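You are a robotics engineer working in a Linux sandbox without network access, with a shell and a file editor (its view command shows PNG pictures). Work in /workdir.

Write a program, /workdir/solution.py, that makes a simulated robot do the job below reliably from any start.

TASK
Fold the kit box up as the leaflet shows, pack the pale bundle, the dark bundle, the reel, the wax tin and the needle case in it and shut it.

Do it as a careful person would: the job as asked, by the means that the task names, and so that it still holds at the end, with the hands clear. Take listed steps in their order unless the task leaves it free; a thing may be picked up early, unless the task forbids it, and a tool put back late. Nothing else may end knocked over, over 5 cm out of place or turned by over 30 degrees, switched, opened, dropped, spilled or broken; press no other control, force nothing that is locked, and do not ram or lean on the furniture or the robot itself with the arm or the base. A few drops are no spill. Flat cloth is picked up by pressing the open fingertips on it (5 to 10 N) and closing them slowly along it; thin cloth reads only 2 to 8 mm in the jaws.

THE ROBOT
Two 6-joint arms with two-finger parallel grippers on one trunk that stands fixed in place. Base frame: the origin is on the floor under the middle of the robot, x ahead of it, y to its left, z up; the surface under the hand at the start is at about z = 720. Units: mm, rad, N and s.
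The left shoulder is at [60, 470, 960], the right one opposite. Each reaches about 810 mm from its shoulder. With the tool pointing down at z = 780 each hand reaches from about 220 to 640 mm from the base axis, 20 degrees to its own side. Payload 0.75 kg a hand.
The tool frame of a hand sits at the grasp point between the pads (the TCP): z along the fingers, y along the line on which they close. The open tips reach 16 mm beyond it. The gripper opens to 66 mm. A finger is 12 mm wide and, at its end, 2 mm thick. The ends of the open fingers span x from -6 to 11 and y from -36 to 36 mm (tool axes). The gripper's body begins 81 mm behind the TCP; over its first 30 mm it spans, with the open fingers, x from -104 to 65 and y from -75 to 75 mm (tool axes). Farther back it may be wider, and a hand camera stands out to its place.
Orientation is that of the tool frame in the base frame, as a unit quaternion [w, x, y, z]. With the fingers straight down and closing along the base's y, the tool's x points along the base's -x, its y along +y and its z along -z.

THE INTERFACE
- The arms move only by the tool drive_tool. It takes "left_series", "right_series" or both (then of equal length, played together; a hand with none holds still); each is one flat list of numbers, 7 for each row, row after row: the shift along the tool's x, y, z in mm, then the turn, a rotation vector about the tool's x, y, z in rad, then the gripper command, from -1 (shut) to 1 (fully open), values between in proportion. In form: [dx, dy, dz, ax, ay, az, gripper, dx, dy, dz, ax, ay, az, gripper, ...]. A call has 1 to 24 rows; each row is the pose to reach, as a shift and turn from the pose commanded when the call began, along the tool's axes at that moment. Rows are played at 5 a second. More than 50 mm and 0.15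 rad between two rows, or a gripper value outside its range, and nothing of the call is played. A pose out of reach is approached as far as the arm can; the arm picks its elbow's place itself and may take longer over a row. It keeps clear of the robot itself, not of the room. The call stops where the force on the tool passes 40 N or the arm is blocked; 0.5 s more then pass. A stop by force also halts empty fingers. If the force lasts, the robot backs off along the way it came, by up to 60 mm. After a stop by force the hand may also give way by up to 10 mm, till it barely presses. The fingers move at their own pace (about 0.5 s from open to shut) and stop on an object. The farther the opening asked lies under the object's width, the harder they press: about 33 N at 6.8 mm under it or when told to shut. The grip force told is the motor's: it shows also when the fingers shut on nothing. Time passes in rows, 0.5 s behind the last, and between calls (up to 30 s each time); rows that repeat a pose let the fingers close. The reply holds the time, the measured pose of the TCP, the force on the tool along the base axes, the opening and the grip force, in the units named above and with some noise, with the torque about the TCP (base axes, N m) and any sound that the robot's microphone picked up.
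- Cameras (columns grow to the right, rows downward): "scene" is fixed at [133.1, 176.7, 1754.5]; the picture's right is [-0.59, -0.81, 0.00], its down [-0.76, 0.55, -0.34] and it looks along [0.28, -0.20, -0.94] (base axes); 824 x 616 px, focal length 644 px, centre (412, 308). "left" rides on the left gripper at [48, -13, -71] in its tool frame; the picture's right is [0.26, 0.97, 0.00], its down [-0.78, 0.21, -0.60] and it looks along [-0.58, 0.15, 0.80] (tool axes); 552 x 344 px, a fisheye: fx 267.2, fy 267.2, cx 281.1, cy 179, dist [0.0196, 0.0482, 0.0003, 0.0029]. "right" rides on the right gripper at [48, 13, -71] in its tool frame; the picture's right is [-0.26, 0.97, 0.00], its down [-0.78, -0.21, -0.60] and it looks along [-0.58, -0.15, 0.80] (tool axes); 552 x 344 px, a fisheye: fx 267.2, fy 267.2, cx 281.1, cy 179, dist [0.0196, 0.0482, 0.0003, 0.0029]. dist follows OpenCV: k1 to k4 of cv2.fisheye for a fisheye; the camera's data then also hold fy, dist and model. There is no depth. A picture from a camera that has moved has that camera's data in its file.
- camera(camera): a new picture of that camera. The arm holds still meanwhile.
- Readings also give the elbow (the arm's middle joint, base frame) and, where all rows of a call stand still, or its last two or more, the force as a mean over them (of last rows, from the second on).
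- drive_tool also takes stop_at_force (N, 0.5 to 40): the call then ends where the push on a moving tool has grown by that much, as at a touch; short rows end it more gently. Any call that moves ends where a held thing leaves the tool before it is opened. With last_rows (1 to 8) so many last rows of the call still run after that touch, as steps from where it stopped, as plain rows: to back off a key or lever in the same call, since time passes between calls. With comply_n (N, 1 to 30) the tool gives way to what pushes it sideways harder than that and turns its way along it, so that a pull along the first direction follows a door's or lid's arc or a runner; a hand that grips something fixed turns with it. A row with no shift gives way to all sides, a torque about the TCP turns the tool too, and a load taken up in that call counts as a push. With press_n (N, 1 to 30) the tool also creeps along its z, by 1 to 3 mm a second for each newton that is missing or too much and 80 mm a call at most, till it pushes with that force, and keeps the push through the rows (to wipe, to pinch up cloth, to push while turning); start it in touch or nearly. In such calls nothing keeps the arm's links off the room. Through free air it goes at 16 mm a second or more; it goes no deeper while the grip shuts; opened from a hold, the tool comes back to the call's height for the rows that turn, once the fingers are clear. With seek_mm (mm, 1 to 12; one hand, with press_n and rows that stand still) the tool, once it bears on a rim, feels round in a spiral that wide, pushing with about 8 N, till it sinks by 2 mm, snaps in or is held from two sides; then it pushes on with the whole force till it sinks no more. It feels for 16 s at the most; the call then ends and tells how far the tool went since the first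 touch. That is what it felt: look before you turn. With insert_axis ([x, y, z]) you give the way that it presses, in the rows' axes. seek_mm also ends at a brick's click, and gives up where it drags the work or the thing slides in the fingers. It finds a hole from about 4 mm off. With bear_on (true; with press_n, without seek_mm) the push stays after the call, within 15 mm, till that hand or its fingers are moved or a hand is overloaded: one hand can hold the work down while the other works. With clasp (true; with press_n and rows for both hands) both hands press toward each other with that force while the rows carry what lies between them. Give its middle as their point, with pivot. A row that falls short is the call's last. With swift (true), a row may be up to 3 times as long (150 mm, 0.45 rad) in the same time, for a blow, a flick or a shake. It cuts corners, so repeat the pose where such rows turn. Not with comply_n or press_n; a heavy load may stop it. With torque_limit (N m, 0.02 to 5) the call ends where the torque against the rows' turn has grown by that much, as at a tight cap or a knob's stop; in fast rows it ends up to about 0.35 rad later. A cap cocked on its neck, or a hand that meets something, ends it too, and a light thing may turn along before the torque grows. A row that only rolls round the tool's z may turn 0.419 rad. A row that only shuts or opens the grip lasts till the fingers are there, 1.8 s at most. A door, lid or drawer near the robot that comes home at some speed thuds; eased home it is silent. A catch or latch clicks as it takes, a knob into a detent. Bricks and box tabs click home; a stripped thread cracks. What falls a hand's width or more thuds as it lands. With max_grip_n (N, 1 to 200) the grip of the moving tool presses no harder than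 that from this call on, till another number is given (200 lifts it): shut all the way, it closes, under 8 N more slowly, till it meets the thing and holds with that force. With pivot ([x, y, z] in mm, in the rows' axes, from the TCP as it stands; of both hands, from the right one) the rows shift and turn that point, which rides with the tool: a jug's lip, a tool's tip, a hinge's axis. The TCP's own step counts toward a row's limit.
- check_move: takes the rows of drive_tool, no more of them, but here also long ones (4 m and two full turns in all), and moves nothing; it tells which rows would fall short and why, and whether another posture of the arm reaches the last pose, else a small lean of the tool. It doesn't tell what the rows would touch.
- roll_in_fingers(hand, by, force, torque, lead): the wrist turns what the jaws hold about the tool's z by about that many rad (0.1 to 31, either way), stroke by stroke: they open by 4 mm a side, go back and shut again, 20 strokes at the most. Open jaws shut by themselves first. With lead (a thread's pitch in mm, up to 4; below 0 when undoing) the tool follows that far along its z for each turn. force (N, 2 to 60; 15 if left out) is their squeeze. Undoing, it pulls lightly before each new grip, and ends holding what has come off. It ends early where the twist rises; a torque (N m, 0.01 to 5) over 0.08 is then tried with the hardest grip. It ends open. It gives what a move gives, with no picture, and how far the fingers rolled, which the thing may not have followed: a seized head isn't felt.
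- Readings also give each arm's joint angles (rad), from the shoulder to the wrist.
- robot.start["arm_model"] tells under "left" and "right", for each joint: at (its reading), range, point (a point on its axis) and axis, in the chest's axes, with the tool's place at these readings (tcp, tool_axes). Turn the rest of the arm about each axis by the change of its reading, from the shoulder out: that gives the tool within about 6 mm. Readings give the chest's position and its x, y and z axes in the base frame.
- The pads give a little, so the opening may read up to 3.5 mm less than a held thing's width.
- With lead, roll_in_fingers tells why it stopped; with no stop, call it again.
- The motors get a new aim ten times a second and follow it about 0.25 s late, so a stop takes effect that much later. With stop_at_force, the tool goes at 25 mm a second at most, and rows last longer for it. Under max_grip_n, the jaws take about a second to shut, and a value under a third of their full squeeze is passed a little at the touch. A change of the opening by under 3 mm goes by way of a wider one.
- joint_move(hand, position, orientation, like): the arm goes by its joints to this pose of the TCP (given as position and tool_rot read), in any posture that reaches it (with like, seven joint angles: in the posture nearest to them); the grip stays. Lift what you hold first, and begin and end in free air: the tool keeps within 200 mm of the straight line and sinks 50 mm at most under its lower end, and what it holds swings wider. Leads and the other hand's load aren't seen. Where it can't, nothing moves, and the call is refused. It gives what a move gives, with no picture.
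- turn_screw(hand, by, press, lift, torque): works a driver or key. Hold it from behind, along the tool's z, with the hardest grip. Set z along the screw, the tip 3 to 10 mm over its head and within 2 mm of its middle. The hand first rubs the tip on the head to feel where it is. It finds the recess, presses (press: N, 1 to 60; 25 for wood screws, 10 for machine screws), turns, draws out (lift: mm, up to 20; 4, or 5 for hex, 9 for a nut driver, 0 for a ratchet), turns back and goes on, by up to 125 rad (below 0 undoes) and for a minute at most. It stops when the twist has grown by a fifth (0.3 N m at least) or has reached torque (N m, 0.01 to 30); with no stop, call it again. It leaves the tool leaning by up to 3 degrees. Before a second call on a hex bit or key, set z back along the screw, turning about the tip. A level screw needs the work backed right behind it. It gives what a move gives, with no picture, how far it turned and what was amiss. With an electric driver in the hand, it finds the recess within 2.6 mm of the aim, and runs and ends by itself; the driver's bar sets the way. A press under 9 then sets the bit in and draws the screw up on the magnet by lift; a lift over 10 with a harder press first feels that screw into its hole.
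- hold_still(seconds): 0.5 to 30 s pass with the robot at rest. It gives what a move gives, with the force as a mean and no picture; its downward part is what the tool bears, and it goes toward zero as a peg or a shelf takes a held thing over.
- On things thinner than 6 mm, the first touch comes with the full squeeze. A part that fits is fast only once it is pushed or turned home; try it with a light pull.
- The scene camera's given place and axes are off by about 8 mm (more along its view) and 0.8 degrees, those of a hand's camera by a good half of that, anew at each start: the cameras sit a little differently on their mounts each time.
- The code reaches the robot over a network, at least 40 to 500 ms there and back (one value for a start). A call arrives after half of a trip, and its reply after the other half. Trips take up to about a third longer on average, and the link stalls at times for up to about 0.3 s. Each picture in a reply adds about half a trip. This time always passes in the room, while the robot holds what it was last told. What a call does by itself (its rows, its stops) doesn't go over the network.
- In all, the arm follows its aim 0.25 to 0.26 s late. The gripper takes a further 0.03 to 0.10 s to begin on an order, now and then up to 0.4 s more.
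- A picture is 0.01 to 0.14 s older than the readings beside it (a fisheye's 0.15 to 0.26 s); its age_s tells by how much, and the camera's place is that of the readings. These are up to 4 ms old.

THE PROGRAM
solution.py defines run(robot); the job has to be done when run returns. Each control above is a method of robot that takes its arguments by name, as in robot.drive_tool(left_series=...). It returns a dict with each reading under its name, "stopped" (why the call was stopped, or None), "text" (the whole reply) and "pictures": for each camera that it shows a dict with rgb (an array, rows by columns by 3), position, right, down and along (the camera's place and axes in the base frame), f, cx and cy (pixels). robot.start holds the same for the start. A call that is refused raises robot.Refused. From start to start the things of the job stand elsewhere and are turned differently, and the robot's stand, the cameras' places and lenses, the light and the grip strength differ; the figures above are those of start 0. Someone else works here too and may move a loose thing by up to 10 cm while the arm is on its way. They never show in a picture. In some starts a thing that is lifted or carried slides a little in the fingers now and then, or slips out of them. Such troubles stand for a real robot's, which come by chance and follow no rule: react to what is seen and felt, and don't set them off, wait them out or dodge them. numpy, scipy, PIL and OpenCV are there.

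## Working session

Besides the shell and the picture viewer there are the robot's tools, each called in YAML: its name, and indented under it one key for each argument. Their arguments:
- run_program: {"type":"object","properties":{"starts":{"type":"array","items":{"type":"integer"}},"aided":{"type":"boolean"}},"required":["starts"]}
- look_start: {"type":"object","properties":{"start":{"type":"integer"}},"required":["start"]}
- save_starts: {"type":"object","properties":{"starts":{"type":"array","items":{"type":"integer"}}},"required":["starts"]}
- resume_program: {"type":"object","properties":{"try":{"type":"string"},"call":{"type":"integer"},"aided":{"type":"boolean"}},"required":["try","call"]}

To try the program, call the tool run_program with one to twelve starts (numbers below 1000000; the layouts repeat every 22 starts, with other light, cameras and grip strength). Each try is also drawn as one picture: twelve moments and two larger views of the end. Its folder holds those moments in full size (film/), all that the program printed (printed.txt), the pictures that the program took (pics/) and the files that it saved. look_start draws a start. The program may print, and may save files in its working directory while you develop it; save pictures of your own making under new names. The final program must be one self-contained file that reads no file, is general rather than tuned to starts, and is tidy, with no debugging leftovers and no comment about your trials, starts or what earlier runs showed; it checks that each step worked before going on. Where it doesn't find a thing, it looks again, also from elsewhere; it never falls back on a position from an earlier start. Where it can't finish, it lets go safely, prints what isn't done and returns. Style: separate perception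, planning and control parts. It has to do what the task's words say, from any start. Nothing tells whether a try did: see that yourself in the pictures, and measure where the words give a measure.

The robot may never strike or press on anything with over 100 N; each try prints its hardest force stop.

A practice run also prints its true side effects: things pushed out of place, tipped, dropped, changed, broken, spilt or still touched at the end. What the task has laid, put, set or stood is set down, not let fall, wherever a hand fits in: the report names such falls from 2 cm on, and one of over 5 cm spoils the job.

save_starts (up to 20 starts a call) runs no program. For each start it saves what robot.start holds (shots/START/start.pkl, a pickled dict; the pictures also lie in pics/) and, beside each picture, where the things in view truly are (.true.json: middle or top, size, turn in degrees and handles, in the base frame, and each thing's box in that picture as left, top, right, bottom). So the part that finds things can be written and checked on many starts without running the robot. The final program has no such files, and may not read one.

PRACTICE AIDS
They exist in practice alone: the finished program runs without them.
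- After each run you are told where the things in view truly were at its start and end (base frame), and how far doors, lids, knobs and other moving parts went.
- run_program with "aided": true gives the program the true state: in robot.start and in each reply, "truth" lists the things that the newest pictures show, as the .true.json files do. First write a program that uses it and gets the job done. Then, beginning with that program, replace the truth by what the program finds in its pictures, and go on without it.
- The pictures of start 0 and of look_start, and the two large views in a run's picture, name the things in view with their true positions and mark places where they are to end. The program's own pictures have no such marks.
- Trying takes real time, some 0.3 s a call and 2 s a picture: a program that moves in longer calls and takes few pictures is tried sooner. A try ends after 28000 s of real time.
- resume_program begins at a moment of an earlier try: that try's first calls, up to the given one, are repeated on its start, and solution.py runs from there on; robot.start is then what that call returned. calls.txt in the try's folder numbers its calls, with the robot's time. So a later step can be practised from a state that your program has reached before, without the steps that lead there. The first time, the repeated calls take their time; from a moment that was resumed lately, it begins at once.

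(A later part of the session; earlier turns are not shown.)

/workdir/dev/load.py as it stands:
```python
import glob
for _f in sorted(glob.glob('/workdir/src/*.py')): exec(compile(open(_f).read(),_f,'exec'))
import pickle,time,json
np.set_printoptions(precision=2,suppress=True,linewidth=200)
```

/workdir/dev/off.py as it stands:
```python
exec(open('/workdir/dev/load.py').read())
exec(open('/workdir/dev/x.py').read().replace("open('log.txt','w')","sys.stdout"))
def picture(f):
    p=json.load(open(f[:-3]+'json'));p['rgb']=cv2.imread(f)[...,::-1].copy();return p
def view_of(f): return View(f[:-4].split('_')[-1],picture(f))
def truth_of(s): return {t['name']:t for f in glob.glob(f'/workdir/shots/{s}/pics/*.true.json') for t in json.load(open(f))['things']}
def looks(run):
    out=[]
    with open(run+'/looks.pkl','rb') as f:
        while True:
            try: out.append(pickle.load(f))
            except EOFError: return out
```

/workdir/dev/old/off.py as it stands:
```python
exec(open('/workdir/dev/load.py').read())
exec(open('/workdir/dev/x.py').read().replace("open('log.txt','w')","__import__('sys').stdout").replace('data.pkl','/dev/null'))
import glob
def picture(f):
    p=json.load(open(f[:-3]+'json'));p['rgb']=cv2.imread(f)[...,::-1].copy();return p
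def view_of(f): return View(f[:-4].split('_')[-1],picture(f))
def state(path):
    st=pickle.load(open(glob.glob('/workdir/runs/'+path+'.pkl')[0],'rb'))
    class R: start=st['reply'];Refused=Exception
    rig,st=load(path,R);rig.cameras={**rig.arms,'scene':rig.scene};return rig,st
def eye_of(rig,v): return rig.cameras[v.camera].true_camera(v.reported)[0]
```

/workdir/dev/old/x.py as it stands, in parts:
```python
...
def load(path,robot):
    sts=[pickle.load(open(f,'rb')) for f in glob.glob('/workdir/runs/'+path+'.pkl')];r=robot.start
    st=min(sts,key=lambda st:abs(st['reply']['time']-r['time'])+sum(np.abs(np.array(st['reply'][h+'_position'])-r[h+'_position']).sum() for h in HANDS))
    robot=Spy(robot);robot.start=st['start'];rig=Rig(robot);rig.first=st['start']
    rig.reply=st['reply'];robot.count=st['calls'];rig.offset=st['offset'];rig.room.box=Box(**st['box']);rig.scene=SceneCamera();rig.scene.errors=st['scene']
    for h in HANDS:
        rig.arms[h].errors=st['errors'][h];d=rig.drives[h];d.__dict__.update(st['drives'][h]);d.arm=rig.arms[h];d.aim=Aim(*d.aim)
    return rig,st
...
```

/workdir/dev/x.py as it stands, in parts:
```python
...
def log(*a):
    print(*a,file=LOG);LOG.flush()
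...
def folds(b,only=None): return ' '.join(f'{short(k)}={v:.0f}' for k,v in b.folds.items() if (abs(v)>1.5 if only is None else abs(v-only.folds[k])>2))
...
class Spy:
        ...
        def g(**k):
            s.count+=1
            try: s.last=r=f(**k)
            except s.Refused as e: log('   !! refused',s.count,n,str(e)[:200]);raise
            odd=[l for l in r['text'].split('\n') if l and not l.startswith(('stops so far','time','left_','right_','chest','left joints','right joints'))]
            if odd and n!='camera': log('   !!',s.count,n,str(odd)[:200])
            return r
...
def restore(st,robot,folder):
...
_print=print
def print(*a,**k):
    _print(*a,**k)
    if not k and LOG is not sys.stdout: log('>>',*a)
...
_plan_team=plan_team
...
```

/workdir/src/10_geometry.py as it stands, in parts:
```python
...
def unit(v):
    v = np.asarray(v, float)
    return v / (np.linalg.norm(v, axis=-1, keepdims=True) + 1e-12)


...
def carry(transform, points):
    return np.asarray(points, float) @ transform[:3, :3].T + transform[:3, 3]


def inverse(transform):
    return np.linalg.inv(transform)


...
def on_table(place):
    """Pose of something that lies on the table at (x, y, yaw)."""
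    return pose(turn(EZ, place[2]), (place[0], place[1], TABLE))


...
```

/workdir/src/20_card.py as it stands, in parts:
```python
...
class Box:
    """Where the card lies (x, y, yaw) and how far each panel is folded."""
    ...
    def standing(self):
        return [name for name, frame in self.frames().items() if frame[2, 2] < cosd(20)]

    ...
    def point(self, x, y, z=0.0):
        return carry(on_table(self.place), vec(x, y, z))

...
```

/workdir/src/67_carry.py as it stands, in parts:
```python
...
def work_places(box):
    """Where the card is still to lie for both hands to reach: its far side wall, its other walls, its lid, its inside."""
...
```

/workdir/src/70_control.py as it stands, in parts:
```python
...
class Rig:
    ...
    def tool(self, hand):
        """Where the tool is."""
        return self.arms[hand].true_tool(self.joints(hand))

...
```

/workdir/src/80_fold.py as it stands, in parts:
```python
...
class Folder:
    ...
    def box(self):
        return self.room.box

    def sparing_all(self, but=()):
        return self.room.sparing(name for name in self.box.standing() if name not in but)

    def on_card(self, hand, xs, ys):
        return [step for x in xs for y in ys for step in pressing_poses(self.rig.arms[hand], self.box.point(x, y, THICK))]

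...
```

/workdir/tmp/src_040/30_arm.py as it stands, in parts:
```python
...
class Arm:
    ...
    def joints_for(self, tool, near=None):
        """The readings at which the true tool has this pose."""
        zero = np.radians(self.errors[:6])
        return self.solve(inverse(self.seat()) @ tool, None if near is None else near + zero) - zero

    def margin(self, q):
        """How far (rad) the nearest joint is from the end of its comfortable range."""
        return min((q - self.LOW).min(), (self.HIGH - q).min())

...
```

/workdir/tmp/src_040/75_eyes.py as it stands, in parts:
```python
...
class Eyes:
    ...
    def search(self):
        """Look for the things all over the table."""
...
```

```bash
cd /workdir; cat > tmp/c1.py <<'E'
import glob,re,numpy as np
num=lambda s:[float(x) for x in re.findall(r'-?\d+\.?\d*',s)]
for name in ('fold wing -1','fold side -1'):
  print(name)
  for f in sorted(glob.glob('runs/043_*/log.txt')):
    L=open(f).read().split('\n');task=None;out=[];st=None;rows=[]
    for l in L:
        if l.startswith('=='): task=l
        if not task or not task.startswith('== '+name): continue
        if 'Style' in l: st=re.search(r'lean=(-?\d+), flip=(-?\d)',l).groups()
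        if 'catch_edge' in l:
            b=re.findall(r'\[([^\]]*)\]',l);rows.append([num(x) for x in b[:3]])
        if 'glance' in l:
            s,e=rows[-3],rows[-2];ok=re.search(r'(wL|sL)=(\d+)',l)
            out.append((st,s[0][2],s[2],len(rows)-3,e[1][0],e[1][1],ok and ok.group(2)));rows=[]
    if out: print(f[14:17],out[0][0],'z%.0f'%out[0][1],' '.join(f"{'' if o[0]==out[0][0] else o[0]}{int(o[2][0])},{int(o[2][1])},{int(o[2][2])}:{o[4]:.0f}/{o[6] or '-'}" for o in out[:9]),len(out))
E
python3 tmp/c1.py; cat src/60_plan.py
```

```text
fold wing -1
133 ('10', '-1') z4 -12,6,9:19/- -8,1,6:19/- -11,5,15:19/- -12,4,7:18/- -10,5,6:20/- -8,1,9:20/- -7,2,7:19/- -14,6,10:19/- -13,2,11:18/- 20
135 ('10', '1') z5 -16,8,12:20/- -13,5,9:19/- -11,2,9:19/- -7,-1,3:19/- -15,5,9:18/- -13,4,9:-2/15 6
137 ('10', '-1') z4 -14,3,10:20/3 -9,0,9:2/18 2
140 ('10', '1') z5 -14,5,6:19/3 -13,4,10:0/16 2
141 ('15', '-1') z5 -15,4,9:21/4 -15,3,13:0/18 2
142 ('10', '1') z4 -15,5,13:18/- -15,2,11:18/- -14,4,11:19/- -9,4,6:18/- -9,3,10:19/- -14,5,10:20/- -14,6,11:20/- -18,6,14:19/- -12,4,9:19/- 15
144 ('10', '1') z3 -13,4,10:20/- -18,4,16:20/- -18,3,16:19/- -19,6,18:19/- -19,6,17:20/- -14,2,14:21/- -7,2,3:20/- -17,5,17:20/- -19,6,14:20/- 13
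146 ('10', '1') z4 -15,5,11:19/3 -15,3,10:0/16 2
149 ('25', '1') z5 -15,-2,-1:26/7 -15,-2,0:4/21 2
150 ('10', '1') z-0 -8,2,8:-2/12 1
152 ('10', '1') z5 -15,4,12:18/- -13,5,11:19/4 -14,4,12:1/18 3
fold side -1
133 ('-20', '-1') z5 -13,-7,12:28/- -15,-6,9:28/- -10,-2,11:-2/14 3
135 ('-20', '-1') z4 -15,-9,14:30/- -12,-4,7:30/- -13,-5,12:-3/13 3
137 ('-20', '-1') z4 -11,-3,8:30/3 -12,-6,11:-0/16 2
140 ('-20', '-1') z5 -16,-6,10:28/- -8,-1,12:-2/14 2
141 ('-15', '-1') z5 -18,-10,11:31/4 -15,-6,11:1/17 2
142 ('-20', '-1') z4 -12,-3,11:30/- -14,-6,13:30/- -18,-10,14:30/- -16,-9,12:30/- -13,-6,10:-4/12 5
144 ('-20', '-1') z4 -17,-10,12:31/- -13,-5,9:32/- -16,-8,14:-3/13 3
146 ('-20', '-1') z5 -14,-7,10:30/- -15,-5,10:-3/13 2
149 ('-30', '1') z7 -18,6,-2:29/11 1
150 ('-15', '-1') z-2 -11,-7,7:-4/13 1
152 ('-20', '-1') z5 -15,-6,10:29/4 -17,-8,10:4/20 2
# ======================================================================================
# Planning: ways through the room
# ======================================================================================

NO_PUSH = np.zeros(3)
Step = namedtuple("Step", "tool push opening pace", defaults=(NO_PUSH, None, 25.0))


class Room:
    """What the arms have to keep clear of. The fingers may touch the card, save for the `spared` panels."""

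    def __init__(self):
        self.box, self.things, self.spared = None, {}, ()
        self.leaflet = Leaflet(vec(585, -600), vec(585, 600))

    def clearance(self, balls):
        x, _, z, radius = balls.T
        gaps = [z - TABLE - 25, np.hypot(np.maximum(x - 175, 0), np.maximum(z - 840, 0)), self.leaflet.distance(balls[:, :3])]
        if self.box:
            gaps.append(self.box.distance(balls[:, :3]))
        return np.min(gaps, axis=0) - radius

    def finger_clearance(self, balls):
        points = balls[:, :3]
        gaps = [self.box.distance(points, self.spared), self.leaflet.distance(points)]
        return np.min(gaps + [thing.distance(points) for thing in self.things.values()], axis=0) - balls[:, 3]

    def sparing(self, panels, but=None):
        """This room with these panels spared, and without the thing named `but`."""
        room = copy.copy(self)
        room.spared, room.things = list(panels), {name: thing for name, thing in self.things.items() if name != but}
        return room


def gap_between(balls, others):
    gaps = np.linalg.norm(balls[:, None, :3] - others[:, :3], axis=2) - others[:, 3]
    return gaps.min(1) - balls[:, 3]


def resting_posture(arm):
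    return arm.joints_for(aim(-EZ, EY, vec(330, 380 * arm.side, 930)))


def plan_route(arm, start, end, opening, room, others, enough=22.0):
    """Postures that lead from `start` to `end`, over and round what is in the way."""
    def clearance(postures):
        balls = np.concatenate([arm.body(q, opening) for q in postures])
        return min(room.clearance(balls).min(), gap_between(balls, others).min())

    def lifted(q, lift):
        return q - vec(0, lift, 0, 0, 0, 0)

    rest, lifts = resting_posture(arm), (0.1, 0.2, 0.35)
    routes = ([[end]] + [[lifted((start + end) / 2, lift), end] for lift in lifts]
              + [[lifted(start, lift), lifted(end, lift), end] for lift in lifts]
              + [[rest, end]] + [[lifted(start, lift), rest, lifted(end, lift), end] for lift in lifts])
    wanted, gaps = min(enough, clearance([start, end]) - 1), []
    for route in routes:
        gaps.append(clearance(np.concatenate([np.linspace(a, b, 2 + int(abs(a - b).max() / 0.12))
                                              for a, b in zip([start] + route, route)])))
        if gaps[-1] >= wanted:
            break
    return routes[int(np.argmax(gaps))]


def calibration_postures(arm, box, start, count=13):
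    """Varied postures that show the flat card to a hand's camera, ordered into a short tour from `start`."""
    random, card = np.random.default_rng(0), on_table(box.place)
    postures = []
    for _ in range(6000):
        tip = carry(card, random.uniform((-120, -190, 60), (120, 300, 170)))
        tilt = turn(EX, random.uniform(-40, 40)) @ turn(EY, random.uniform(-40, 40)) @ turn(EZ, random.uniform(-180, 180))
        tool = aim(-tilt[:, 2], tilt[:, 1], tip)
        eye, ray = carry(tool, arm.mount[:3, 3]), tool[:3, :3] @ vec(-0.35, 0, 0.93)
        spot = carry(inverse(card), eye + ray * (TABLE - eye[2]) / ray[2])
        body = carry(tool, vec(0, 0, -110))
        if (280 < tip[0] < 540 and 270 < body[0] < 500 and arm.side * body[1] > -150
                and ray[2] < -0.5 and abs(spot[0]) < 90 and -130 < spot[1] < 260):
            q = arm.joints_for(tool)
            if arm.margin(q) > 0.2 and abs(q[3]) < 1.5 and abs(q[5]) < 2.6:
                postures.append(q)
        if len(postures) == 12 * count:
            break
    postures = np.array(postures)
    scaled = postures / postures.std(0)
    chosen = [int(np.argmin(abs(postures - start).sum(1)))]
    while len(chosen) < count:
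        chosen.append(int(np.linalg.norm(scaled[:, None] - scaled[chosen], axis=2).min(1).argmax()))
    tour = [chosen.pop(0)]
    while chosen:
        tour.append(chosen.pop(int(abs(postures[chosen] - postures[tour[-1]]).max(1).argmin())))
    return postures[tour]


def in_sight(arm, tool, points):
    """Which points the hand's camera shows past the open fingers."""
    camera, fingers = tool @ arm.true_mount(), (arm.balls + OPEN * arm.spread)[:FINGER_BALLS]
    rays, balls = unit(carry(inverse(camera), points)), carry(inverse(arm.true_mount()), fingers[:, :3])
    sideways, downward = (unit(rays[:, :2]) * np.degrees(np.arccos(rays[:, 2:]))).T
    hidden = (np.linalg.norm(np.cross(rays[:, None], balls), axis=2) < fingers[:, 3] + 2).any(1)
    return (abs(sideways) < 54) & (abs(downward + 1.5) < 32) & ~hidden & (rays @ camera[2, :3] < -0.55)


def viewing_posture(arm, room, eyes, target, points):
    """The posture, with the camera at one of the `eyes` and turned toward `target`, that shows most of the points."""
    best = (-np.inf, None, None)
    for eye, roll, pitch in itertools.product(eyes, range(0, 360, 30), (5, 20)):
        axes = aim(target - eye, EY, eye)[:3, :3] @ turn(EZ, roll) @ turn(EX, -pitch)
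        tool = pose(axes, eye) @ inverse(arm.true_mount())
        q = arm.joints_for(tool)
        score = min(150 * arm.margin(q), 30) - 3 * abs(q[3]) - 2 * abs(q[5])
        if score + 100 > best[0] and arm.margin(q) > 0.05:
            seen = in_sight(arm, tool, points)
            score += 100 * seen.mean()
            if score > best[0]:
                score -= 3 * max(0.0, 40 - room.clearance(arm.body(q, OPEN)).min())
                best = max(best, (score, q, seen), key=lambda entry: entry[0])
    if best[1] is None:
        raise Setback("no posture shows the place")
    return best[1:]


def survey_posture(arm, room, front):
    """A posture that shows the card's front part or its lid's part."""
    box, frames = room.box, room.box.frames()
    names = (["floor"] + FRONT + SIDES + EARS) if front else (["floor", "flap"] + BACK + WINGS + EARS[2:])
    points = np.concatenate([carry(frames[name], RIMS[name][0][::5]) for name in names])
    target = (points.min(0) + points.max(0)) / 2
    near = box.local(target)[1] + (-1 if front else 1) * vec(20, 80)
    eyes = [box.point(x, y, z) for x in (-45, 0, 45) for y in near for z in (270, 320)]
    return viewing_posture(arm, room, eyes, target, points)[0]


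def search_postures(arm, room, count, random):
    """Postures that between them show the table on the arm's side."""
    points = table_grid((250, 770), (100, 580), 40).reshape(-1, 3) * (1, arm.side, 1)
    for _ in range(count):
        target = points[random.permutation(len(points))[:30]].mean(0)
        eyes = [vec(np.clip(target[0] + x, 330, 560), target[1] + y, TABLE + 310) for x in (-70, 0) for y in (-50, 50)]
        posture, seen = viewing_posture(arm, room, eyes, target, points)
        yield posture
        points = points[~seen]
        if len(points) < 4:
            return
```

```bash
cd /workdir; ls -d runs/04[12]*; grep -h "slip" runs/042*/log.txt runs/041*/log.txt | cut -c1-170 | head -20; cat src/10_geometry.py | sed -n 1,123p | grep -n "^def \|^[A-Z]" 
```

```text
runs/041_start119
runs/042_start119
y0 (-10, -1) pre11 rows2 tilt6 down6 shove10 at [-97.6   0.6   3. ] moved [1.2 0.9 8.6] angle 9.4 9.7 slip 0.2 [396.  -4.  -1.]
y0 (-10, -1) pre11 rows1 tilt6 down6 shove10 at [-98.2   1.4   3.1] moved [0.9 0.4 7.2] angle 8.2 9.0 slip -0.2 [396.  -4.  -1.]
y0 (-10, -1) pre11 rows5 tilt6 down6 shove10 at [-98.3   1.2   3. ] moved [1.  0.5 9.4] angle 10.6 11.0 slip -0.1 [396.  -4.  -1.]
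y0 (-10, -1) pre7 rows2 tilt6 down6 shove10 at [-98.2   0.5   2.8] moved [ 1.   0.9 10.2] angle 10.6 10.9 slip 0.7 [397.  -4.  -1.]
y0 (-10, -1) pre15 rows2 tilt6 down6 shove10 at [-98.2  -0.4   2.8] moved [1.1 0.9 7.7] angle 8.5 9.0 slip 0.1 [397.  -4.  -1.]
y0 (-10, -1) pre11 rows2 tilt6 down6 shove10 at [-97.7   0.7   2.9] moved [0.8 1.6 8.5] angle 9.1 10.3 slip 0.3 [396.  -4.  -1.]
3:Units are mm, N and degrees unless a name says otherwise; joint angles are in rad.
4:Poses are 4 x 4 matrices.
20:TABLE = 720.0
21:HANDS = ("left", "right")
22:EX, EY, EZ = np.eye(3)
33:def other(hand):
37:def vec(*values):
41:def unit(v):
46:def sind(degrees):
50:def cosd(degrees):
54:def wrap(degrees, period=360.0):
58:def spin(rotation_vector):
62:def turn(axis, degrees):
66:def rotation_vector(rotation):
70:def pose(rotation=np.eye(3), position=(0, 0, 0)):
76:def turn_about(point, axis, degrees):
81:def shifted(transform, shift):
85:def raised(transform, height):
89:def backed(tool, distance):
93:def part_of(step, share):
97:def nudge(six):
102:def carry(transform, points):
106:def inverse(transform):
110:def twists(transform):
117:def on_table(place):
122:def place_change(start, end):
```

```bash
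cd /workdir; for d in runs/043_*; do echo $d $(grep -m1 "^cal" $d/log.txt | cut -c1-30) $(grep "^==" $d/log.txt | awk '/fold side/{print "side:"$(NF-1);exit} {printf "%s:%s ", $2,$(NF-1)}'); done; cat src/67_carry.py | sed -n 1,62p; cat src/25_things.py
```

```text
runs/043_start133 cal [457.7 14.7 11.8] [451.1 find:t=0 find:t=144 put:t=177 put:t=207 bring:t=239 bring:t=294 side:t=346
runs/043_start135 cal [433.4 -79.4 22.1] [433.3 find:t=0 find:t=180 bring:t=211 bring:t=263 bring:t=322 side:t=375
runs/043_start136 find:t=0 find:t=82 find:t=166
runs/043_start137 cal [477. -44.5 25. ] [475. find:t=0 find:t=200 put:t=240 bring:t=276 bring:t=338 bring:t=397 bring:t=450 bring:t=514 side:t=562
runs/043_start140 cal [414. 33. 28.5] [409. find:t=0 find:t=159 put:t=199 put:t=231 bring:t=264 side:t=326
runs/043_start141 cal [ 360.2 -121.6 -9.6] [ 3 find:t=0 find:t=161 put:t=194 bring:t=230 side:t=284
runs/043_start142 cal [456.4 -13. 22.1] [454.5 find:t=0 find:t=183 bring:t=228 bring:t=289 bring:t=358 bring:t=415 bring:t=472 bring:t=529 bring:t=582 bring:t=639 bring:t=698 side:t=753
runs/043_start144 cal [464.9 -46.4 -7. ] [458.6 find:t=0 find:t=203 put:t=243 bring:t=273 side:t=346
runs/043_start146 cal [387.6 16.9 -12. ] [382. find:t=0 find:t=163 put:t=196 put:t=227 bring:t=261 side:t=315
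runs/043_start149 cal [419.1 -23.4 146.8] [417.1 find:t=0 find:t=171 put:t=207 put:t=245 bring:t=282 bring:t=344 bring:t=398 bring:t=452 bring:t=503 side:t=559
runs/043_start150 cal [ 469. -103.9 -3.1] [46 find:t=0 find:t=144 put:t=174 bring:t=205 side:t=256
runs/043_start152 cal [ 429.7 -116.1 26.2] [ 4 find:t=0 find:t=159 put:t=192 bring:t=231 side:t=294
# ======================================================================================
# Planning: where things go, and how they are carried there
# ======================================================================================

Transfer = namedtuple("Transfer", "ease hold width start change goal")
GRIP_HEIGHT, INSIDE = 8.0, 70.0


def flat_sides(box):
    """The side walls that are still to be folded, the farther one first."""
    return [side for side in SIDES[::-1 if cosd(box.place[2]) > 0 else 1]
            if box.folds[side] < 83 and max(box.folds[ear] for ear in ears_of(side)) < 40]


def flat_lid_parts(box):
    return [name for name, least in zip(WINGS + ["flap"], (84, 84, 40)) if box.folds[name] < least]


def work_places(box):
    """Where the card is still to lie for both hands to reach: its far side wall, its other walls, its lid, its inside."""
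    facing = 1 if cosd(box.place[2]) > 0 else -1
    places = [vec(x, y * facing, 90 - 90 * facing) for x, y in ((375, -45), (403, 0), (392, -140), (380, -40))]
    if box.latched():
        return places[2 if flat_lid_parts(box) else 3:]
    return places[0 if ("side", facing) in flat_sides(box) else 1:]


def spare_room(box, points):
    """How far points on the table lie outside the space that the card, and the fingers round it, will need."""
    places = work_places(box)
    walled = box.folded(dict.fromkeys(SIDES + EARS + FRONT, 90))
    shapes = [box] * (len(places) - 2) + [walled] * min(len(places), 2)
    gaps = [Box(a + share * place_change(a, b), shape.folds).distance(points) - 10
            for a, b, shape in zip([box.place] + places, places, shapes) for share in np.linspace(0, 1, 6)]
    for place, lifted in zip(places[-2::-1], (["flap"] + WINGS, FRONT + SIDES + EARS, SIDES + EARS)):
        gaps.append(Box(place, box.folds).distance(points, lifted) - 30)
    return np.min(gaps, axis=0)


def is_packed(box, thing):
    return abs(box.local(thing.footprint())[:, :2]).max() < INSIDE + 8 and box.latched()


def hand_for(thing):
    return "left" if thing.place[1] > 0 else "right"


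def parking_places(arm, room, thing, is_bare):
    """The thing, turned in several ways, at near spots that are bare, out of the way and easy to reach."""
    step = 6.0
    grid = table_grid((220, 660), sorted((80 * arm.side, 680 * arm.side)), step)
    points, patch = grid.reshape(-1, 3), table_grid((-42, 43), (-42, 43), step)
    gaps = np.minimum(spare_room(Box(room.box.place), points) + 18, room.sparing((), thing.name).finger_clearance(
        np.c_[points, np.zeros(len(points))])).reshape(grid.shape[:2])
    bare = np.pad(is_bare(grid), 1).astype(np.uint8)
    gaps = np.minimum(gaps, step * cv2.distanceTransform(bare, cv2.DIST_L2, 3)[1:-1, 1:-1] + 10).astype(np.float32)
    reach, way = (np.linalg.norm(grid[..., :2] - centre[:2], axis=2) for centre in (arm.shoulder, thing.place))
    spots = []
    for yaw in range(0, 180, 30):
        outline = (Thing(thing.name, (0, 0, yaw)).beside(patch) < step / 2).astype(np.uint8)
        rooms = np.min([cv2.erode(gaps, outline), (560 - reach) / 2, reach - 230, np.full(reach.shape, 34)], axis=0)
        best = np.unravel_index(np.argmax(rooms - 0.03 * way), rooms.shape)
# ======================================================================================
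# The things to pack, and the leaflet
# ======================================================================================

Kind = namedtuple("Kind", "length width height slot")
KINDS = {
    "pale bundle": Kind(51, 25, 25, (42, 42)),
    "dark bundle": Kind(51, 25, 25, (-42, 42)),
    "reel": Kind(48, 48, 24, (33, -25)),
    "wax tin": Kind(46, 46, 21, (-33, -25)),
    "needle case": Kind(75, 22, 18, (0, 31)),
}


class Thing:
    """A thing that lies at (x, y, yaw), `base` over the table; its length runs along its own x."""

    def __init__(self, name, place, base=0.0):
        self.name, self.kind, self.place, self.base = name, KINDS[name], np.array(place, float), base
        self.round = self.kind.length == self.kind.width

    def frame(self):
        return raised(on_table(self.place), self.base)

    def rim(self, step=6.0):
        """Points round its foot, in its own frame, with the outward direction at each."""
        length, width = self.kind.length / 2, self.kind.width / 2
        if self.round:
            angles = np.linspace(0, 360, int(2 * np.pi * width / step), endpoint=False)
            normals = np.c_[cosd(angles), sind(angles), 0 * angles]
            return width * normals, normals
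        rows = [(normal * depth + np.cross(EZ, normal) * along, normal)
                for normal, depth, half in ((EX, length, width), (-EX, length, width), (EY, width, length), (-EY, width, length))
                for along in np.linspace(2 - half, half - 2, 1 + int(2 * half / step))]
        return tuple(np.array(column) for column in zip(*rows))

    def footprint(self):
        return carry(self.frame(), self.rim()[0])

    def beside(self, points):
        """How far each point lies outside the thing, seen from above; negative inside."""
        local = abs(carry(inverse(self.frame()), points)[..., :2])
        if self.round:
            return np.linalg.norm(local, axis=-1) - self.kind.width / 2
        over = local - (self.kind.length / 2, self.kind.width / 2)
        return np.linalg.norm(np.maximum(over, 0), axis=-1) + np.minimum(over.max(-1), 0)

    def distance(self, points):
        above = np.maximum(points[:, 2] - TABLE - self.base - self.kind.height, 0)
        return np.hypot(np.maximum(self.beside(points), 0), above)


class Leaflet:
    """A board that leans back from a line on the table."""

    LEAN, HEIGHT = 18.0, 300.0

    def __init__(self, right, left):
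        along = unit(vec(*(left - right), 0))
        self.width = np.linalg.norm(left - right)
        self.frame = pose(np.c_[np.cross(along, EZ), along, EZ] @ turn(EY, self.LEAN), (*right, TABLE))

    def distance(self, points):
        x, y, z = carry(inverse(self.frame), points).T
        return np.linalg.norm(np.maximum([-x, abs(y - self.width / 2) - self.width / 2, z - self.HEIGHT], 0), axis=0)
```

```bash
cd /workdir; awk '/== bring/{p=1} /== fold side/{exit} p' runs/043_start142/log.txt | cut -c1-190 | head -42; echo; awk '/== bring/{p=1} /== fold side/{exit} p' runs/043_start149/log.txt | grep -v "press " | cut -c1-190 | head -20
```

```text
== bring the card within reach 1 t=228 #123
    team 39/53 gap 131 cpu 2
    press      r [ -0.6 -40.4   3.8] lag [-0.6 -0.4 -0.2] F [-2  0 13] w 0.0 #130 
    press      r [ -0.6 -40.3   3.7] lag [-0.   0.1  0.2] F [-2 -1 14] w 0.0 #131 
    press      l [ -0.  200.3   2.8] lag [-0.   0.3 -0.1] F [-3  5 14] w 0.0 | H [0.1 0.  0.1] #138 
    press      l [  0.  200.2   2.7] lag [ 0.1 -0.1  0.2] F [-3  6 20] w 0.0 | H [ 0.2 -0.   0.1] #139 
    drag       r [  1.2 -47.5   3.4] lag [ 1.8 -7.1 -0.2] F [8 6 5] w 0.0 | H [3.2 2.1 0.1] #140 
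    drag       r [ -1.6 -46.7   3.4] lag [-1.  -6.4 -0.1] F [7 1 4] w 0.0 | H [3.2 2.  0.1] #141 
    drag       r [ -4.  -43.3   3.6] lag [-3.4 -3.   0.1] F [7 0 6] w 0.0 | H [3.3 2.  0.1] #142 
    drag       r [ -4.5 -44.4  72.5] lag [-0.5 -1.1 -1.1] F [ 1  1 -6] w 0.0 #143 
## t=289 #154 [432.4 -34.8  15.6] 
== bring the card within reach 2 t=289 #154
    team 43/54 gap 116 cpu 3
    press      r [  0.3 -40.2   3.1] lag [ 0.3 -0.2 -0.5] F [-10  -6  15] w 0.0 #161 
    press      r [  0.4 -40.2   3. ] lag [ 0.1 -0.1  0.2] F [-9 -5 17] w 0.0 #162 
    press      l [ -0.7 200.    2.8] lag [-0.7 -0.  -0.1] F [-2  3 11] w 0.0 | H [0.3 0.1 0.2] #169 
    press      l [ -0.6 200.    2.7] lag [ 0.1 -0.   0.2] F [-3  5 16] w 0.0 | H [0.4 0.  0.1] #170 
    drag       r [  0.4 -45.    3.2] lag [ 0.1 -4.8  0.4] F [10  7  4] w 0.0 | H [-0.3  0.8  0. ] #171 
    drag       r [  1.1 -44.7  74.4] lag [0.7 0.2 1.2] F [ 1  1 -6] w 0.0 #172 
## t=358 #184 [419.1 -39.   13. ] 
== bring the card within reach 3 t=358 #184
    team 46/54 gap 137 cpu 2
    press      r [  0.4 -40.4   2.4] lag [ 0.4 -0.4 -0.5] F [-7 -5 12] w 0.0 #187 
    press      r [  0.5 -40.4   2.4] lag [0.1 0.  0.2] F [-8 -5 16] w 0.0 #188 
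    press      l [  0.5 199.8   2.8] lag [ 0.5 -0.2 -0.1] F [-2  3 13] w 0.0 | H [0.4 0.2 0.1] #195 
    press      l [  0.6 199.8   2.6] lag [0.1 0.  0.2] F [-4  7 17] w 0.0 | H [0.4 0.2 0.1] #196 
    drag       r [ -0.2 -46.    2.3] lag [-0.6 -5.6  0.2] F [10  6  4] w 0.0 | H [ 1.  -1.2  0.3] #197 
    drag       r [ -1.5 -46.    2.4] lag [-1.8 -5.5  0.2] F [ 7 -1  4] w 0.0 | H [ 1.  -1.3  0.2] #198 
    drag       r [ -5.9 -41.2   2.5] lag [-6.3 -0.8  0.3] F [5 2 2] w 0.0 | H [ 1.  -1.3  0.2] #199 
    drag       r [-12.5 -35.6   2.4] lag [-12.9   4.9   0.3] F [-1 -2  3] w 0.0 | H [ 1.  -1.3  0.3] #200 
    drag       r [  3.  -46.3   2.9] lag [ 2.6 -5.9  0.7] F [-3 -5  1] w 0.0 | H [ 1.  -1.3  0.3] #201 
    drag       r [  3.7 -46.1  73.6] lag [0.7 0.2 0.7] F [-1  1 -6] w 0.0 #202 
## t=415 #213 [413.1 -42.5  10.8] 
== bring the card within reach 4 t=415 #213
    team 48/54 gap 138 cpu 2
    press      r [ -0.7 -39.7   2.5] lag [-0.7  0.3 -0.4] F [-5 -5 13] w 0.0 #220 
    press      r [ -0.6 -39.7   2.3] lag [0.1 0.  0.1] F [-9 -6 18] w 0.0 #221 
    press      l [  1.5 199.2   2.7] lag [ 1.5 -0.8 -0.3] F [-4  4  9] w 0.0 | H [0.4 0.3 0.1] #228 
    press      l [  1.7 199.2   2.5] lag [ 0.2 -0.   0.1] F [-6  8 17] w 0.0 | H [0.5 0.3 0.1] #229 
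    drag       r [ -1.  -42.7   2.5] lag [-0.3 -3.   0.3] F [9 5 4] w 0.0 | H [-0.2 -1.   0.2] #230 
    drag       r [ -0.3 -43.1  74.4] lag [ 0.7 -0.4  1.9] F [ 0  0 -5] w 0.0 #231 
## t=472 #242 [408.  -43.8   9.6] 

== bring the card within reach 1 t=282 #164
    team 37/38 gap 124 cpu 2
    drag       l [ -1.3 -48.7   3.3] lag [-2.8 -7.1 -0.1] F [-8  7  5] w 0.0 | H [ 2.2 -1.7 -0.1] #181 
    drag       l [ -0.2 -48.5   3.4] lag [-1.7 -6.9  0. ] F [-4 -3  5] w 0.0 | H [ 1.9 -1.9 -0.2] #182 
    drag       l [  1.2 -47.2   3.4] lag [-0.3 -5.6  0. ] F [-3 -7  7] w 0.0 | H [ 1.8 -1.8 -0.2] #183 
    drag       l [ 21.1 -30.    3.8] lag [19.6 11.5  0.4] F [ 1 -2  3] w 0.0 | H [ 1.  -1.8 -0.2] #184 
    drag       l [  5.6 -42.4   3.8] lag [ 4.1 -0.8  0.4] F [ 4 -3  5] w 0.0 | H [-0.1 -2.6 -0.1] #185 
    drag       l [  6.4 -39.4  73.1] lag [ 0.8  3.  -0.7] F [ 0  0 -7] w 0.0 #186 
## t=344 #197 [400.   44.8 172.3] 
== bring the card within reach 2 t=344 #197
    team 51/52 gap 138 cpu 2
    drag       l [  3.4 -45.2   3.3] lag [ 1.3 -3.9  0.4] F [-9  4  4] w 0.0 | H [ 0.9 -1.5  0.1] #213 
    drag       l [  3.6 -44.9  71.4] lag [ 0.1  0.3 -1.9] F [ 0  0 -6] w 0.0 #214 
## t=398 #225 [396.7  45.4 173.4] 
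== bring the card within reach 3 t=398 #225
    team 51/52 gap 129 cpu 2
    drag       l [  2.5 -43.7   2.2] lag [ 2.6 -2.1  0.1] F [-10   5   6] w 0.0 | H [ 0.6 -1.4  0.2] #242 
    drag       l [  7.2 -44.1  68.7] lag [ 4.7 -0.4 -3.6] F [ 0  0 -6] w 0.0 #243 
## t=452 #254 [393.2  45.4 174.7] 
== bring the card within reach 4 t=452 #254
```

```bash
cd /workdir; cat > tmp/c2.py <<'E'
exec(open('/workdir/dev/off.py').read())
log=lambda *a:None
class R: start=None;Refused=Exception
for d in sorted(glob.glob('runs/043_*')):
    fs=sorted(glob.glob(d+'/st_*.pkl'));S=[pickle.load(open(f,'rb')) for f in fs]
    for st,nx in zip(S,S[1:]):
        if not st['task'].startswith('bring'): continue
        job=restore(st,R(),'none');f=job.folder;rig=job.rig;box=f.box;place=work_places(box)[0]
        hands=(f.front_hand,f.lid_hand);spots = (-40, 200) if not box.standing() else (10, 200) if box.folds["back"] < 8 else (-30, 50)
        motion = on_table(place) @ inverse(on_table(box.place))
        holds = [[s for s in f.on_card(h, [0], [y]) if rig.arms[h].margin(rig.arms[h].joints_for(motion @ s.tool)) > 0.05] or f.on_card(h, [0], [y]) for h, y in zip(hands, spots)]
        two=_plan_team(*(rig.arms[h] for h in hands), f.sparing_all(), lambda step: [step], holds[1], holds[0]);o=''
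        for s,y in zip(two,spots):
            p=box.point(0,y);w=(carry(motion,p)-p)[:2];g=(Box(nx['box']['place']).point(0,y)-p)[:2]
            o+=' | %3.0f %4.2f x%5.2f y%5.2f push%5.2f'%(np.linalg.norm(w),g@w/(w@w),s.tool[2,0],s.tool[2,1],unit(w)@s.tool[:2,2])
        _print(d[-3:],len(box.standing()),o)
E
python3 tmp/c2.py
```

```text
133 0  | 109 0.80 x-0.19 y 0.32 push-0.36 |  70 0.88 x-0.00 y-0.21 push 0.18
133 0  |  23 0.68 x 0.18 y 0.10 push-0.13 |   8 1.07 x-0.00 y-0.21 push 0.19
133 3  |  51 0.97 x 0.10 y 0.18 push 0.21 |  54 0.98 x 0.18 y-0.10 push-0.20
133 11  | 138 0.89 x-0.32 y 0.19 push-0.37 | 138 0.89 x-0.00 y-0.21 push 0.21
133 11  |  20 0.59 x 0.18 y 0.10 push-0.10 |  15 0.34 x-0.00 y-0.21 push-0.02
135 0  |  80 0.71 x-0.00 y 0.21 push-0.09 |  52 0.82 x 0.18 y-0.10 push-0.21
135 0  |  23 0.22 x-0.00 y 0.21 push-0.02 |  10 1.69 x-0.00 y-0.21 push-0.19
135 0  |  21 0.77 x 0.18 y 0.10 push-0.11 |   7 1.00 x-0.00 y-0.21 push 0.16
135 3  |  52 1.00 x 0.10 y 0.18 push 0.21 |  52 1.01 x 0.18 y-0.10 push-0.20
135 11  | 137 0.90 x-0.32 y 0.19 push-0.37 | 138 0.90 x 0.18 y-0.10 push 0.21
135 14  |  97 0.94 x 0.18 y 0.10 push 0.20 |  99 0.94 x 0.18 y 0.10 push-0.13
137 0  | 119 0.54 x-0.19 y 0.32 push-0.29 |  25 0.90 x 0.18 y-0.10 push-0.11
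137 0  |  54 0.24 x-0.00 y 0.21 push-0.15 |   5 0.52 x-0.00 y-0.21 push-0.21
137 0  |  41 0.27 x-0.00 y 0.21 push-0.15 |   2 0.91 x-0.00 y-0.21 push-0.20
137 0  |  30 0.25 x 0.18 y 0.10 push-0.09 |   0 -2.32 x-0.00 y-0.21 push-0.20
137 0  |  23 0.36 x 0.18 y 0.10 push-0.07 |   3 0.93 x-0.00 y-0.21 push-0.12
137 3  |  52 1.02 x 0.10 y 0.18 push 0.20 |  54 1.01 x 0.18 y-0.10 push-0.20
137 11  | 140 0.89 x-0.32 y 0.19 push-0.37 | 140 0.89 x-0.00 y-0.21 push 0.21
137 14  |  95 0.91 x 0.18 y 0.10 push 0.20 |  96 0.91 x 0.10 y-0.18 push-0.20
140 0  | 101 0.88 x-0.19 y 0.32 push-0.37 |  78 0.98 x-0.00 y-0.21 push 0.10
140 3  |  48 0.98 x 0.10 y 0.18 push 0.20 |  53 0.97 x 0.18 y-0.10 push-0.20
140 11  | 134 0.93 x-0.32 y 0.19 push-0.37 | 134 0.93 x-0.00 y-0.21 push 0.21
140 14  | 105 0.96 x 0.18 y-0.10 push 0.20 | 105 0.96 x 0.18 y 0.10 push-0.12
141 0  |  79 0.95 x-0.00 y 0.21 push 0.18 |  82 0.93 x 0.18 y-0.10 push-0.21
141 3  |  58 0.99 x 0.10 y 0.18 push 0.21 |  54 1.00 x 0.18 y-0.10 push-0.21
141 11  | 136 0.92 x-0.32 y 0.19 push-0.37 | 137 0.91 x 0.18 y-0.10 push 0.21
141 14  | 101 0.94 x-0.10 y 0.18 push 0.20 | 102 0.94 x 0.18 y-0.10 push-0.21
142 0  | 103 0.34 x-0.19 y 0.32 push-0.34 |  18 0.79 x-0.00 y-0.21 push 0.21
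142 0  |  69 0.23 x 0.18 y-0.10 push-0.17 |   5 1.03 x-0.00 y-0.21 push 0.16
142 0  |  54 0.15 x-0.00 y 0.21 push-0.16 |   1 2.00 x-0.00 y-0.21 push 0.11
142 0  |  46 0.13 x-0.00 y 0.21 push-0.15 |   1 0.09 x-0.00 y-0.21 push-0.13
142 0  |  40 0.13 x-0.00 y 0.21 push-0.15 |   2 0.17 x-0.00 y-0.21 push-0.21
142 0  |  35 0.14 x-0.00 y 0.21 push-0.14 |   1 0.14 x-0.00 y-0.21 push-0.21
142 0  |  30 0.23 x 0.18 y 0.10 push-0.08 |   1 1.39 x-0.00 y-0.21 push-0.19
142 0  |  23 0.19 x 0.18 y 0.10 push-0.09 |   2 0.80 x-0.00 y-0.21 push-0.03
142 0  |  19 0.12 x-0.00 y 0.21 push-0.08 |   1 0.66 x-0.00 y-0.21 push-0.19
142 3  |  55 0.95 x 0.10 y 0.18 push 0.20 |  55 0.94 x 0.18 y-0.10 push-0.21
142 11  | 133 0.08 x-0.32 y 0.19 push-0.37 | 133 0.08 x 0.18 y-0.10 push 0.21
142 11  | 121 0.88 x 0.18 y-0.10 push-0.18 | 122 0.87 x 0.18 y-0.10 push 0.21
144 0  |  85 0.96 x 0.18 y-0.10 push-0.15 | 114 0.88 x-0.00 y-0.21 push-0.17
144 3  |  54 0.99 x 0.10 y 0.18 push 0.21 |  48 1.00 x 0.18 y-0.10 push-0.21
144 11  | 143 0.46 x-0.32 y 0.19 push-0.37 | 144 0.46 x 0.18 y-0.10 push 0.21
144 11  |  77 1.07 x 0.18 y-0.10 push-0.07 |  78 1.08 x 0.18 y 0.10 push 0.21
144 12  |  25 1.10 x 0.18 y 0.10 push-0.02 |   7 1.10 x 0.10 y 0.18 push-0.21
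144 14  | 104 0.92 x 0.18 y-0.10 push 0.21 | 104 0.93 x 0.18 y 0.10 push-0.11
146 0  |  63 0.97 x-0.19 y 0.32 push-0.37 |  79 0.94 x-0.00 y-0.21 push 0.16
146 3  |  56 0.96 x 0.10 y 0.18 push 0.21 |  51 0.99 x 0.18 y-0.10 push-0.21
146 11  | 137 0.91 x-0.32 y 0.19 push-0.37 | 138 0.91 x-0.00 y-0.21 push 0.21
146 14  |  94 0.94 x-0.10 y 0.18 push 0.20 |  95 0.94 x 0.18 y 0.10 push-0.18
149 0  | 100 0.79 x-0.19 y-0.32 push-0.37 |  75 0.99 x-0.00 y 0.21 push 0.04
149 0  |  30 0.13 x 0.18 y-0.10 push-0.08 |   2 0.13 x-0.00 y 0.21 push-0.18
149 0  |  26 0.17 x-0.00 y-0.21 push-0.08 |   2 0.41 x-0.00 y 0.21 push-0.20
149 0  |  22 0.13 x-0.00 y-0.21 push-0.07 |   1 0.39 x-0.00 y 0.21 push-0.21
149 0  |  19 0.12 x 0.18 y-0.10 push-0.00 |   1 0.55 x-0.00 y 0.21 push-0.21
149 3  |  50 1.00 x 0.10 y-0.18 push 0.20 |  53 1.00 x 0.18 y 0.10 push-0.20
149 11  | 137 0.89 x-0.32 y-0.19 push-0.37 | 138 0.88 x-0.00 y 0.21 push 0.21
149 14  |  93 0.91 x-0.18 y-0.10 push 0.20 |  92 0.91 x 0.18 y 0.10 push-0.21
150 0  | 109 0.92 x-0.00 y 0.21 push 0.01 | 121 0.92 x-0.19 y-0.32 push-0.23
150 3  |  55 0.96 x 0.10 y 0.18 push 0.20 |  53 0.97 x 0.18 y-0.10 push-0.21
150 11  | 134 0.89 x-0.32 y 0.19 push-0.37 | 135 0.89 x 0.18 y-0.10 push 0.21
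150 14  |  99 0.93 x 0.18 y 0.10 push 0.20 | 100 0.93 x 0.18 y 0.10 push-0.13
152 0  |  99 0.87 x 0.18 y 0.10 push 0.11 |  98 0.92 x 0.18 y-0.10 push-0.20
152 3  |  55 0.94 x 0.10 y 0.18 push 0.20 |  61 0.93 x 0.18 y-0.10 push-0.20
152 11  | 137 0.92 x-0.32 y 0.19 push-0.37 | 137 0.91 x-0.00 y-0.21 push 0.21
152 14  |  97 0.93 x 0.18 y 0.10 push 0.21 |  98 0.93 x 0.18 y 0.10 push-0.13
```

```bash
cd /workdir; for s in 137 142 144 146; do grep -B5 -A1 "!!.*force" runs/043_start$s/log.txt | cut -c1-200 | head -9; echo; done
```

```text
    team 28/51 gap 102 cpu 4
    press      r [1.2 9.4 4.1] lag [ 1.2 -0.6 -0.3] F [-3 -3 10] w 0.0 #702 
    press      r [1.2 9.3 4. ] lag [ 0.  -0.1  0.2] F [-2 -3 11] w 0.0 #703 
    press      l [ -0.5 200.9   2.2] lag [-0.5  0.9 -0.7] F [-2  0 12] w 0.0 | H [ 0.  -0.1  0.1] #710 
    press      l [ -0.4 200.9   2. ] lag [ 0.1 -0.1  0.1] F [-1  2 17] w 0.0 | H [ 0.1 -0.1  0.1] #711 
   !! 712 drive_tool ['stopped in row 15 (left hand): the force on the tool passed its limit at 40 N (the readings are from after the stop); the commanded pose is now the measured one']
>> Setback (bring the card within reach): a move was cut short: stopped in row 15 (left hand): the force on the tool passed its limit at 40 N (the readings are from after the stop); the commanded pose

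    team 28/54 gap 118 cpu 3
    press      r [-0.2 10.1  4.1] lag [-0.2  0.1 -0.3] F [-3 -2  8] w 0.0 #812 
    press      r [-0.1 10.   3.8] lag [ 0.1 -0.1 -0. ] F [-5 -5 13] w 0.0 #813 
    press      l [  0.6 200.4   3.7] lag [0.6 0.4 0.2] F [-5  3 13] w 0.0 | H [ 0.2  0.  -0. ] #820 
    press      l [  0.7 200.4   3.6] lag [0.1 0.  0.2] F [-6  5 18] w 0.0 | H [ 0.3  0.  -0. ] #821 
   !! 822 drive_tool ['stopped in row 4 (left hand): the force on the tool passed its limit at 40 N (the readings are from after the stop); the commanded pose is now the measured one']
>> Setback (bring the card within reach): a move was cut short: stopped in row 4 (left hand): the force on the tool passed its limit at 40 N (the readings are from after the stop); the commanded pose 

    team 29/53 gap 119 cpu 2
    press      r [-0.5 10.3  3.7] lag [-0.5  0.3 -0.7] F [-6 -9 13] w 0.0 #607 
    press      r [-0.5 10.3  3.6] lag [0.1 0.  0.2] F [-1 -2 16] w 0.0 #608 
    press      l [ -0.7 200.2   3. ] lag [-0.7  0.2 -0.5] F [-4  2 14] w 0.0 | H [0.3 0.2 0.1] #612 
    press      l [ -0.7 200.2   2.9] lag [-0.   0.   0.2] F [-4  2 17] w 0.0 | H [0.3 0.2 0.1] #613 
   !! 614 drive_tool ['stopped in row 11 (left hand): the force on the tool passed its limit at 40 N (the readings are from after the stop); the commanded pose is now the measured one']
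>> Setback (bring the card within reach): a move was cut short: stopped in row 11 (left hand): the force on the tool passed its limit at 40 N (the readings are from after the stop); the commanded pose

  glance t=1207 #641 [ 394.5 -128.3   -1.5] wL=3
    catch_edge l [-97.  242.7   3.7] lag [-3.3  2.4 -0.6] F [-6  9 21] w 65.9 | H [-1.4 -0.8 -0.2] #642 
    catch_edge l [-96.7 243.    3.5] lag [-1.2  0.3 -0.2] F [-16   6  22] w 65.9 | H [-1.2 -0.7 -0.3] #643 
    catch_edge l [-96.7 243.1   3.6] lag [-1.5  0.   0.1] F [-14   1  18] w 65.9 | H [-1.6 -0.8 -0.3] #644 
    catch_edge l [-96.6 242.9   3.6] lag [-1.4 -0.2  0. ] F [-18   5  20] w 65.9 | H [-2.2 -0.9 -0.2] #645 
   !! 646 drive_tool ['stopped in row 1 (left hand): the force on the tool passed its limit at 40 N (the readings are from after the stop); the commanded pose is now the measured one']
>> Setback (fold wing -1): a move was cut short: stopped in row 1 (left hand): the force on the tool passed its limit at 40 N (the readings are from after the stop); the commanded pose is now the meas
```

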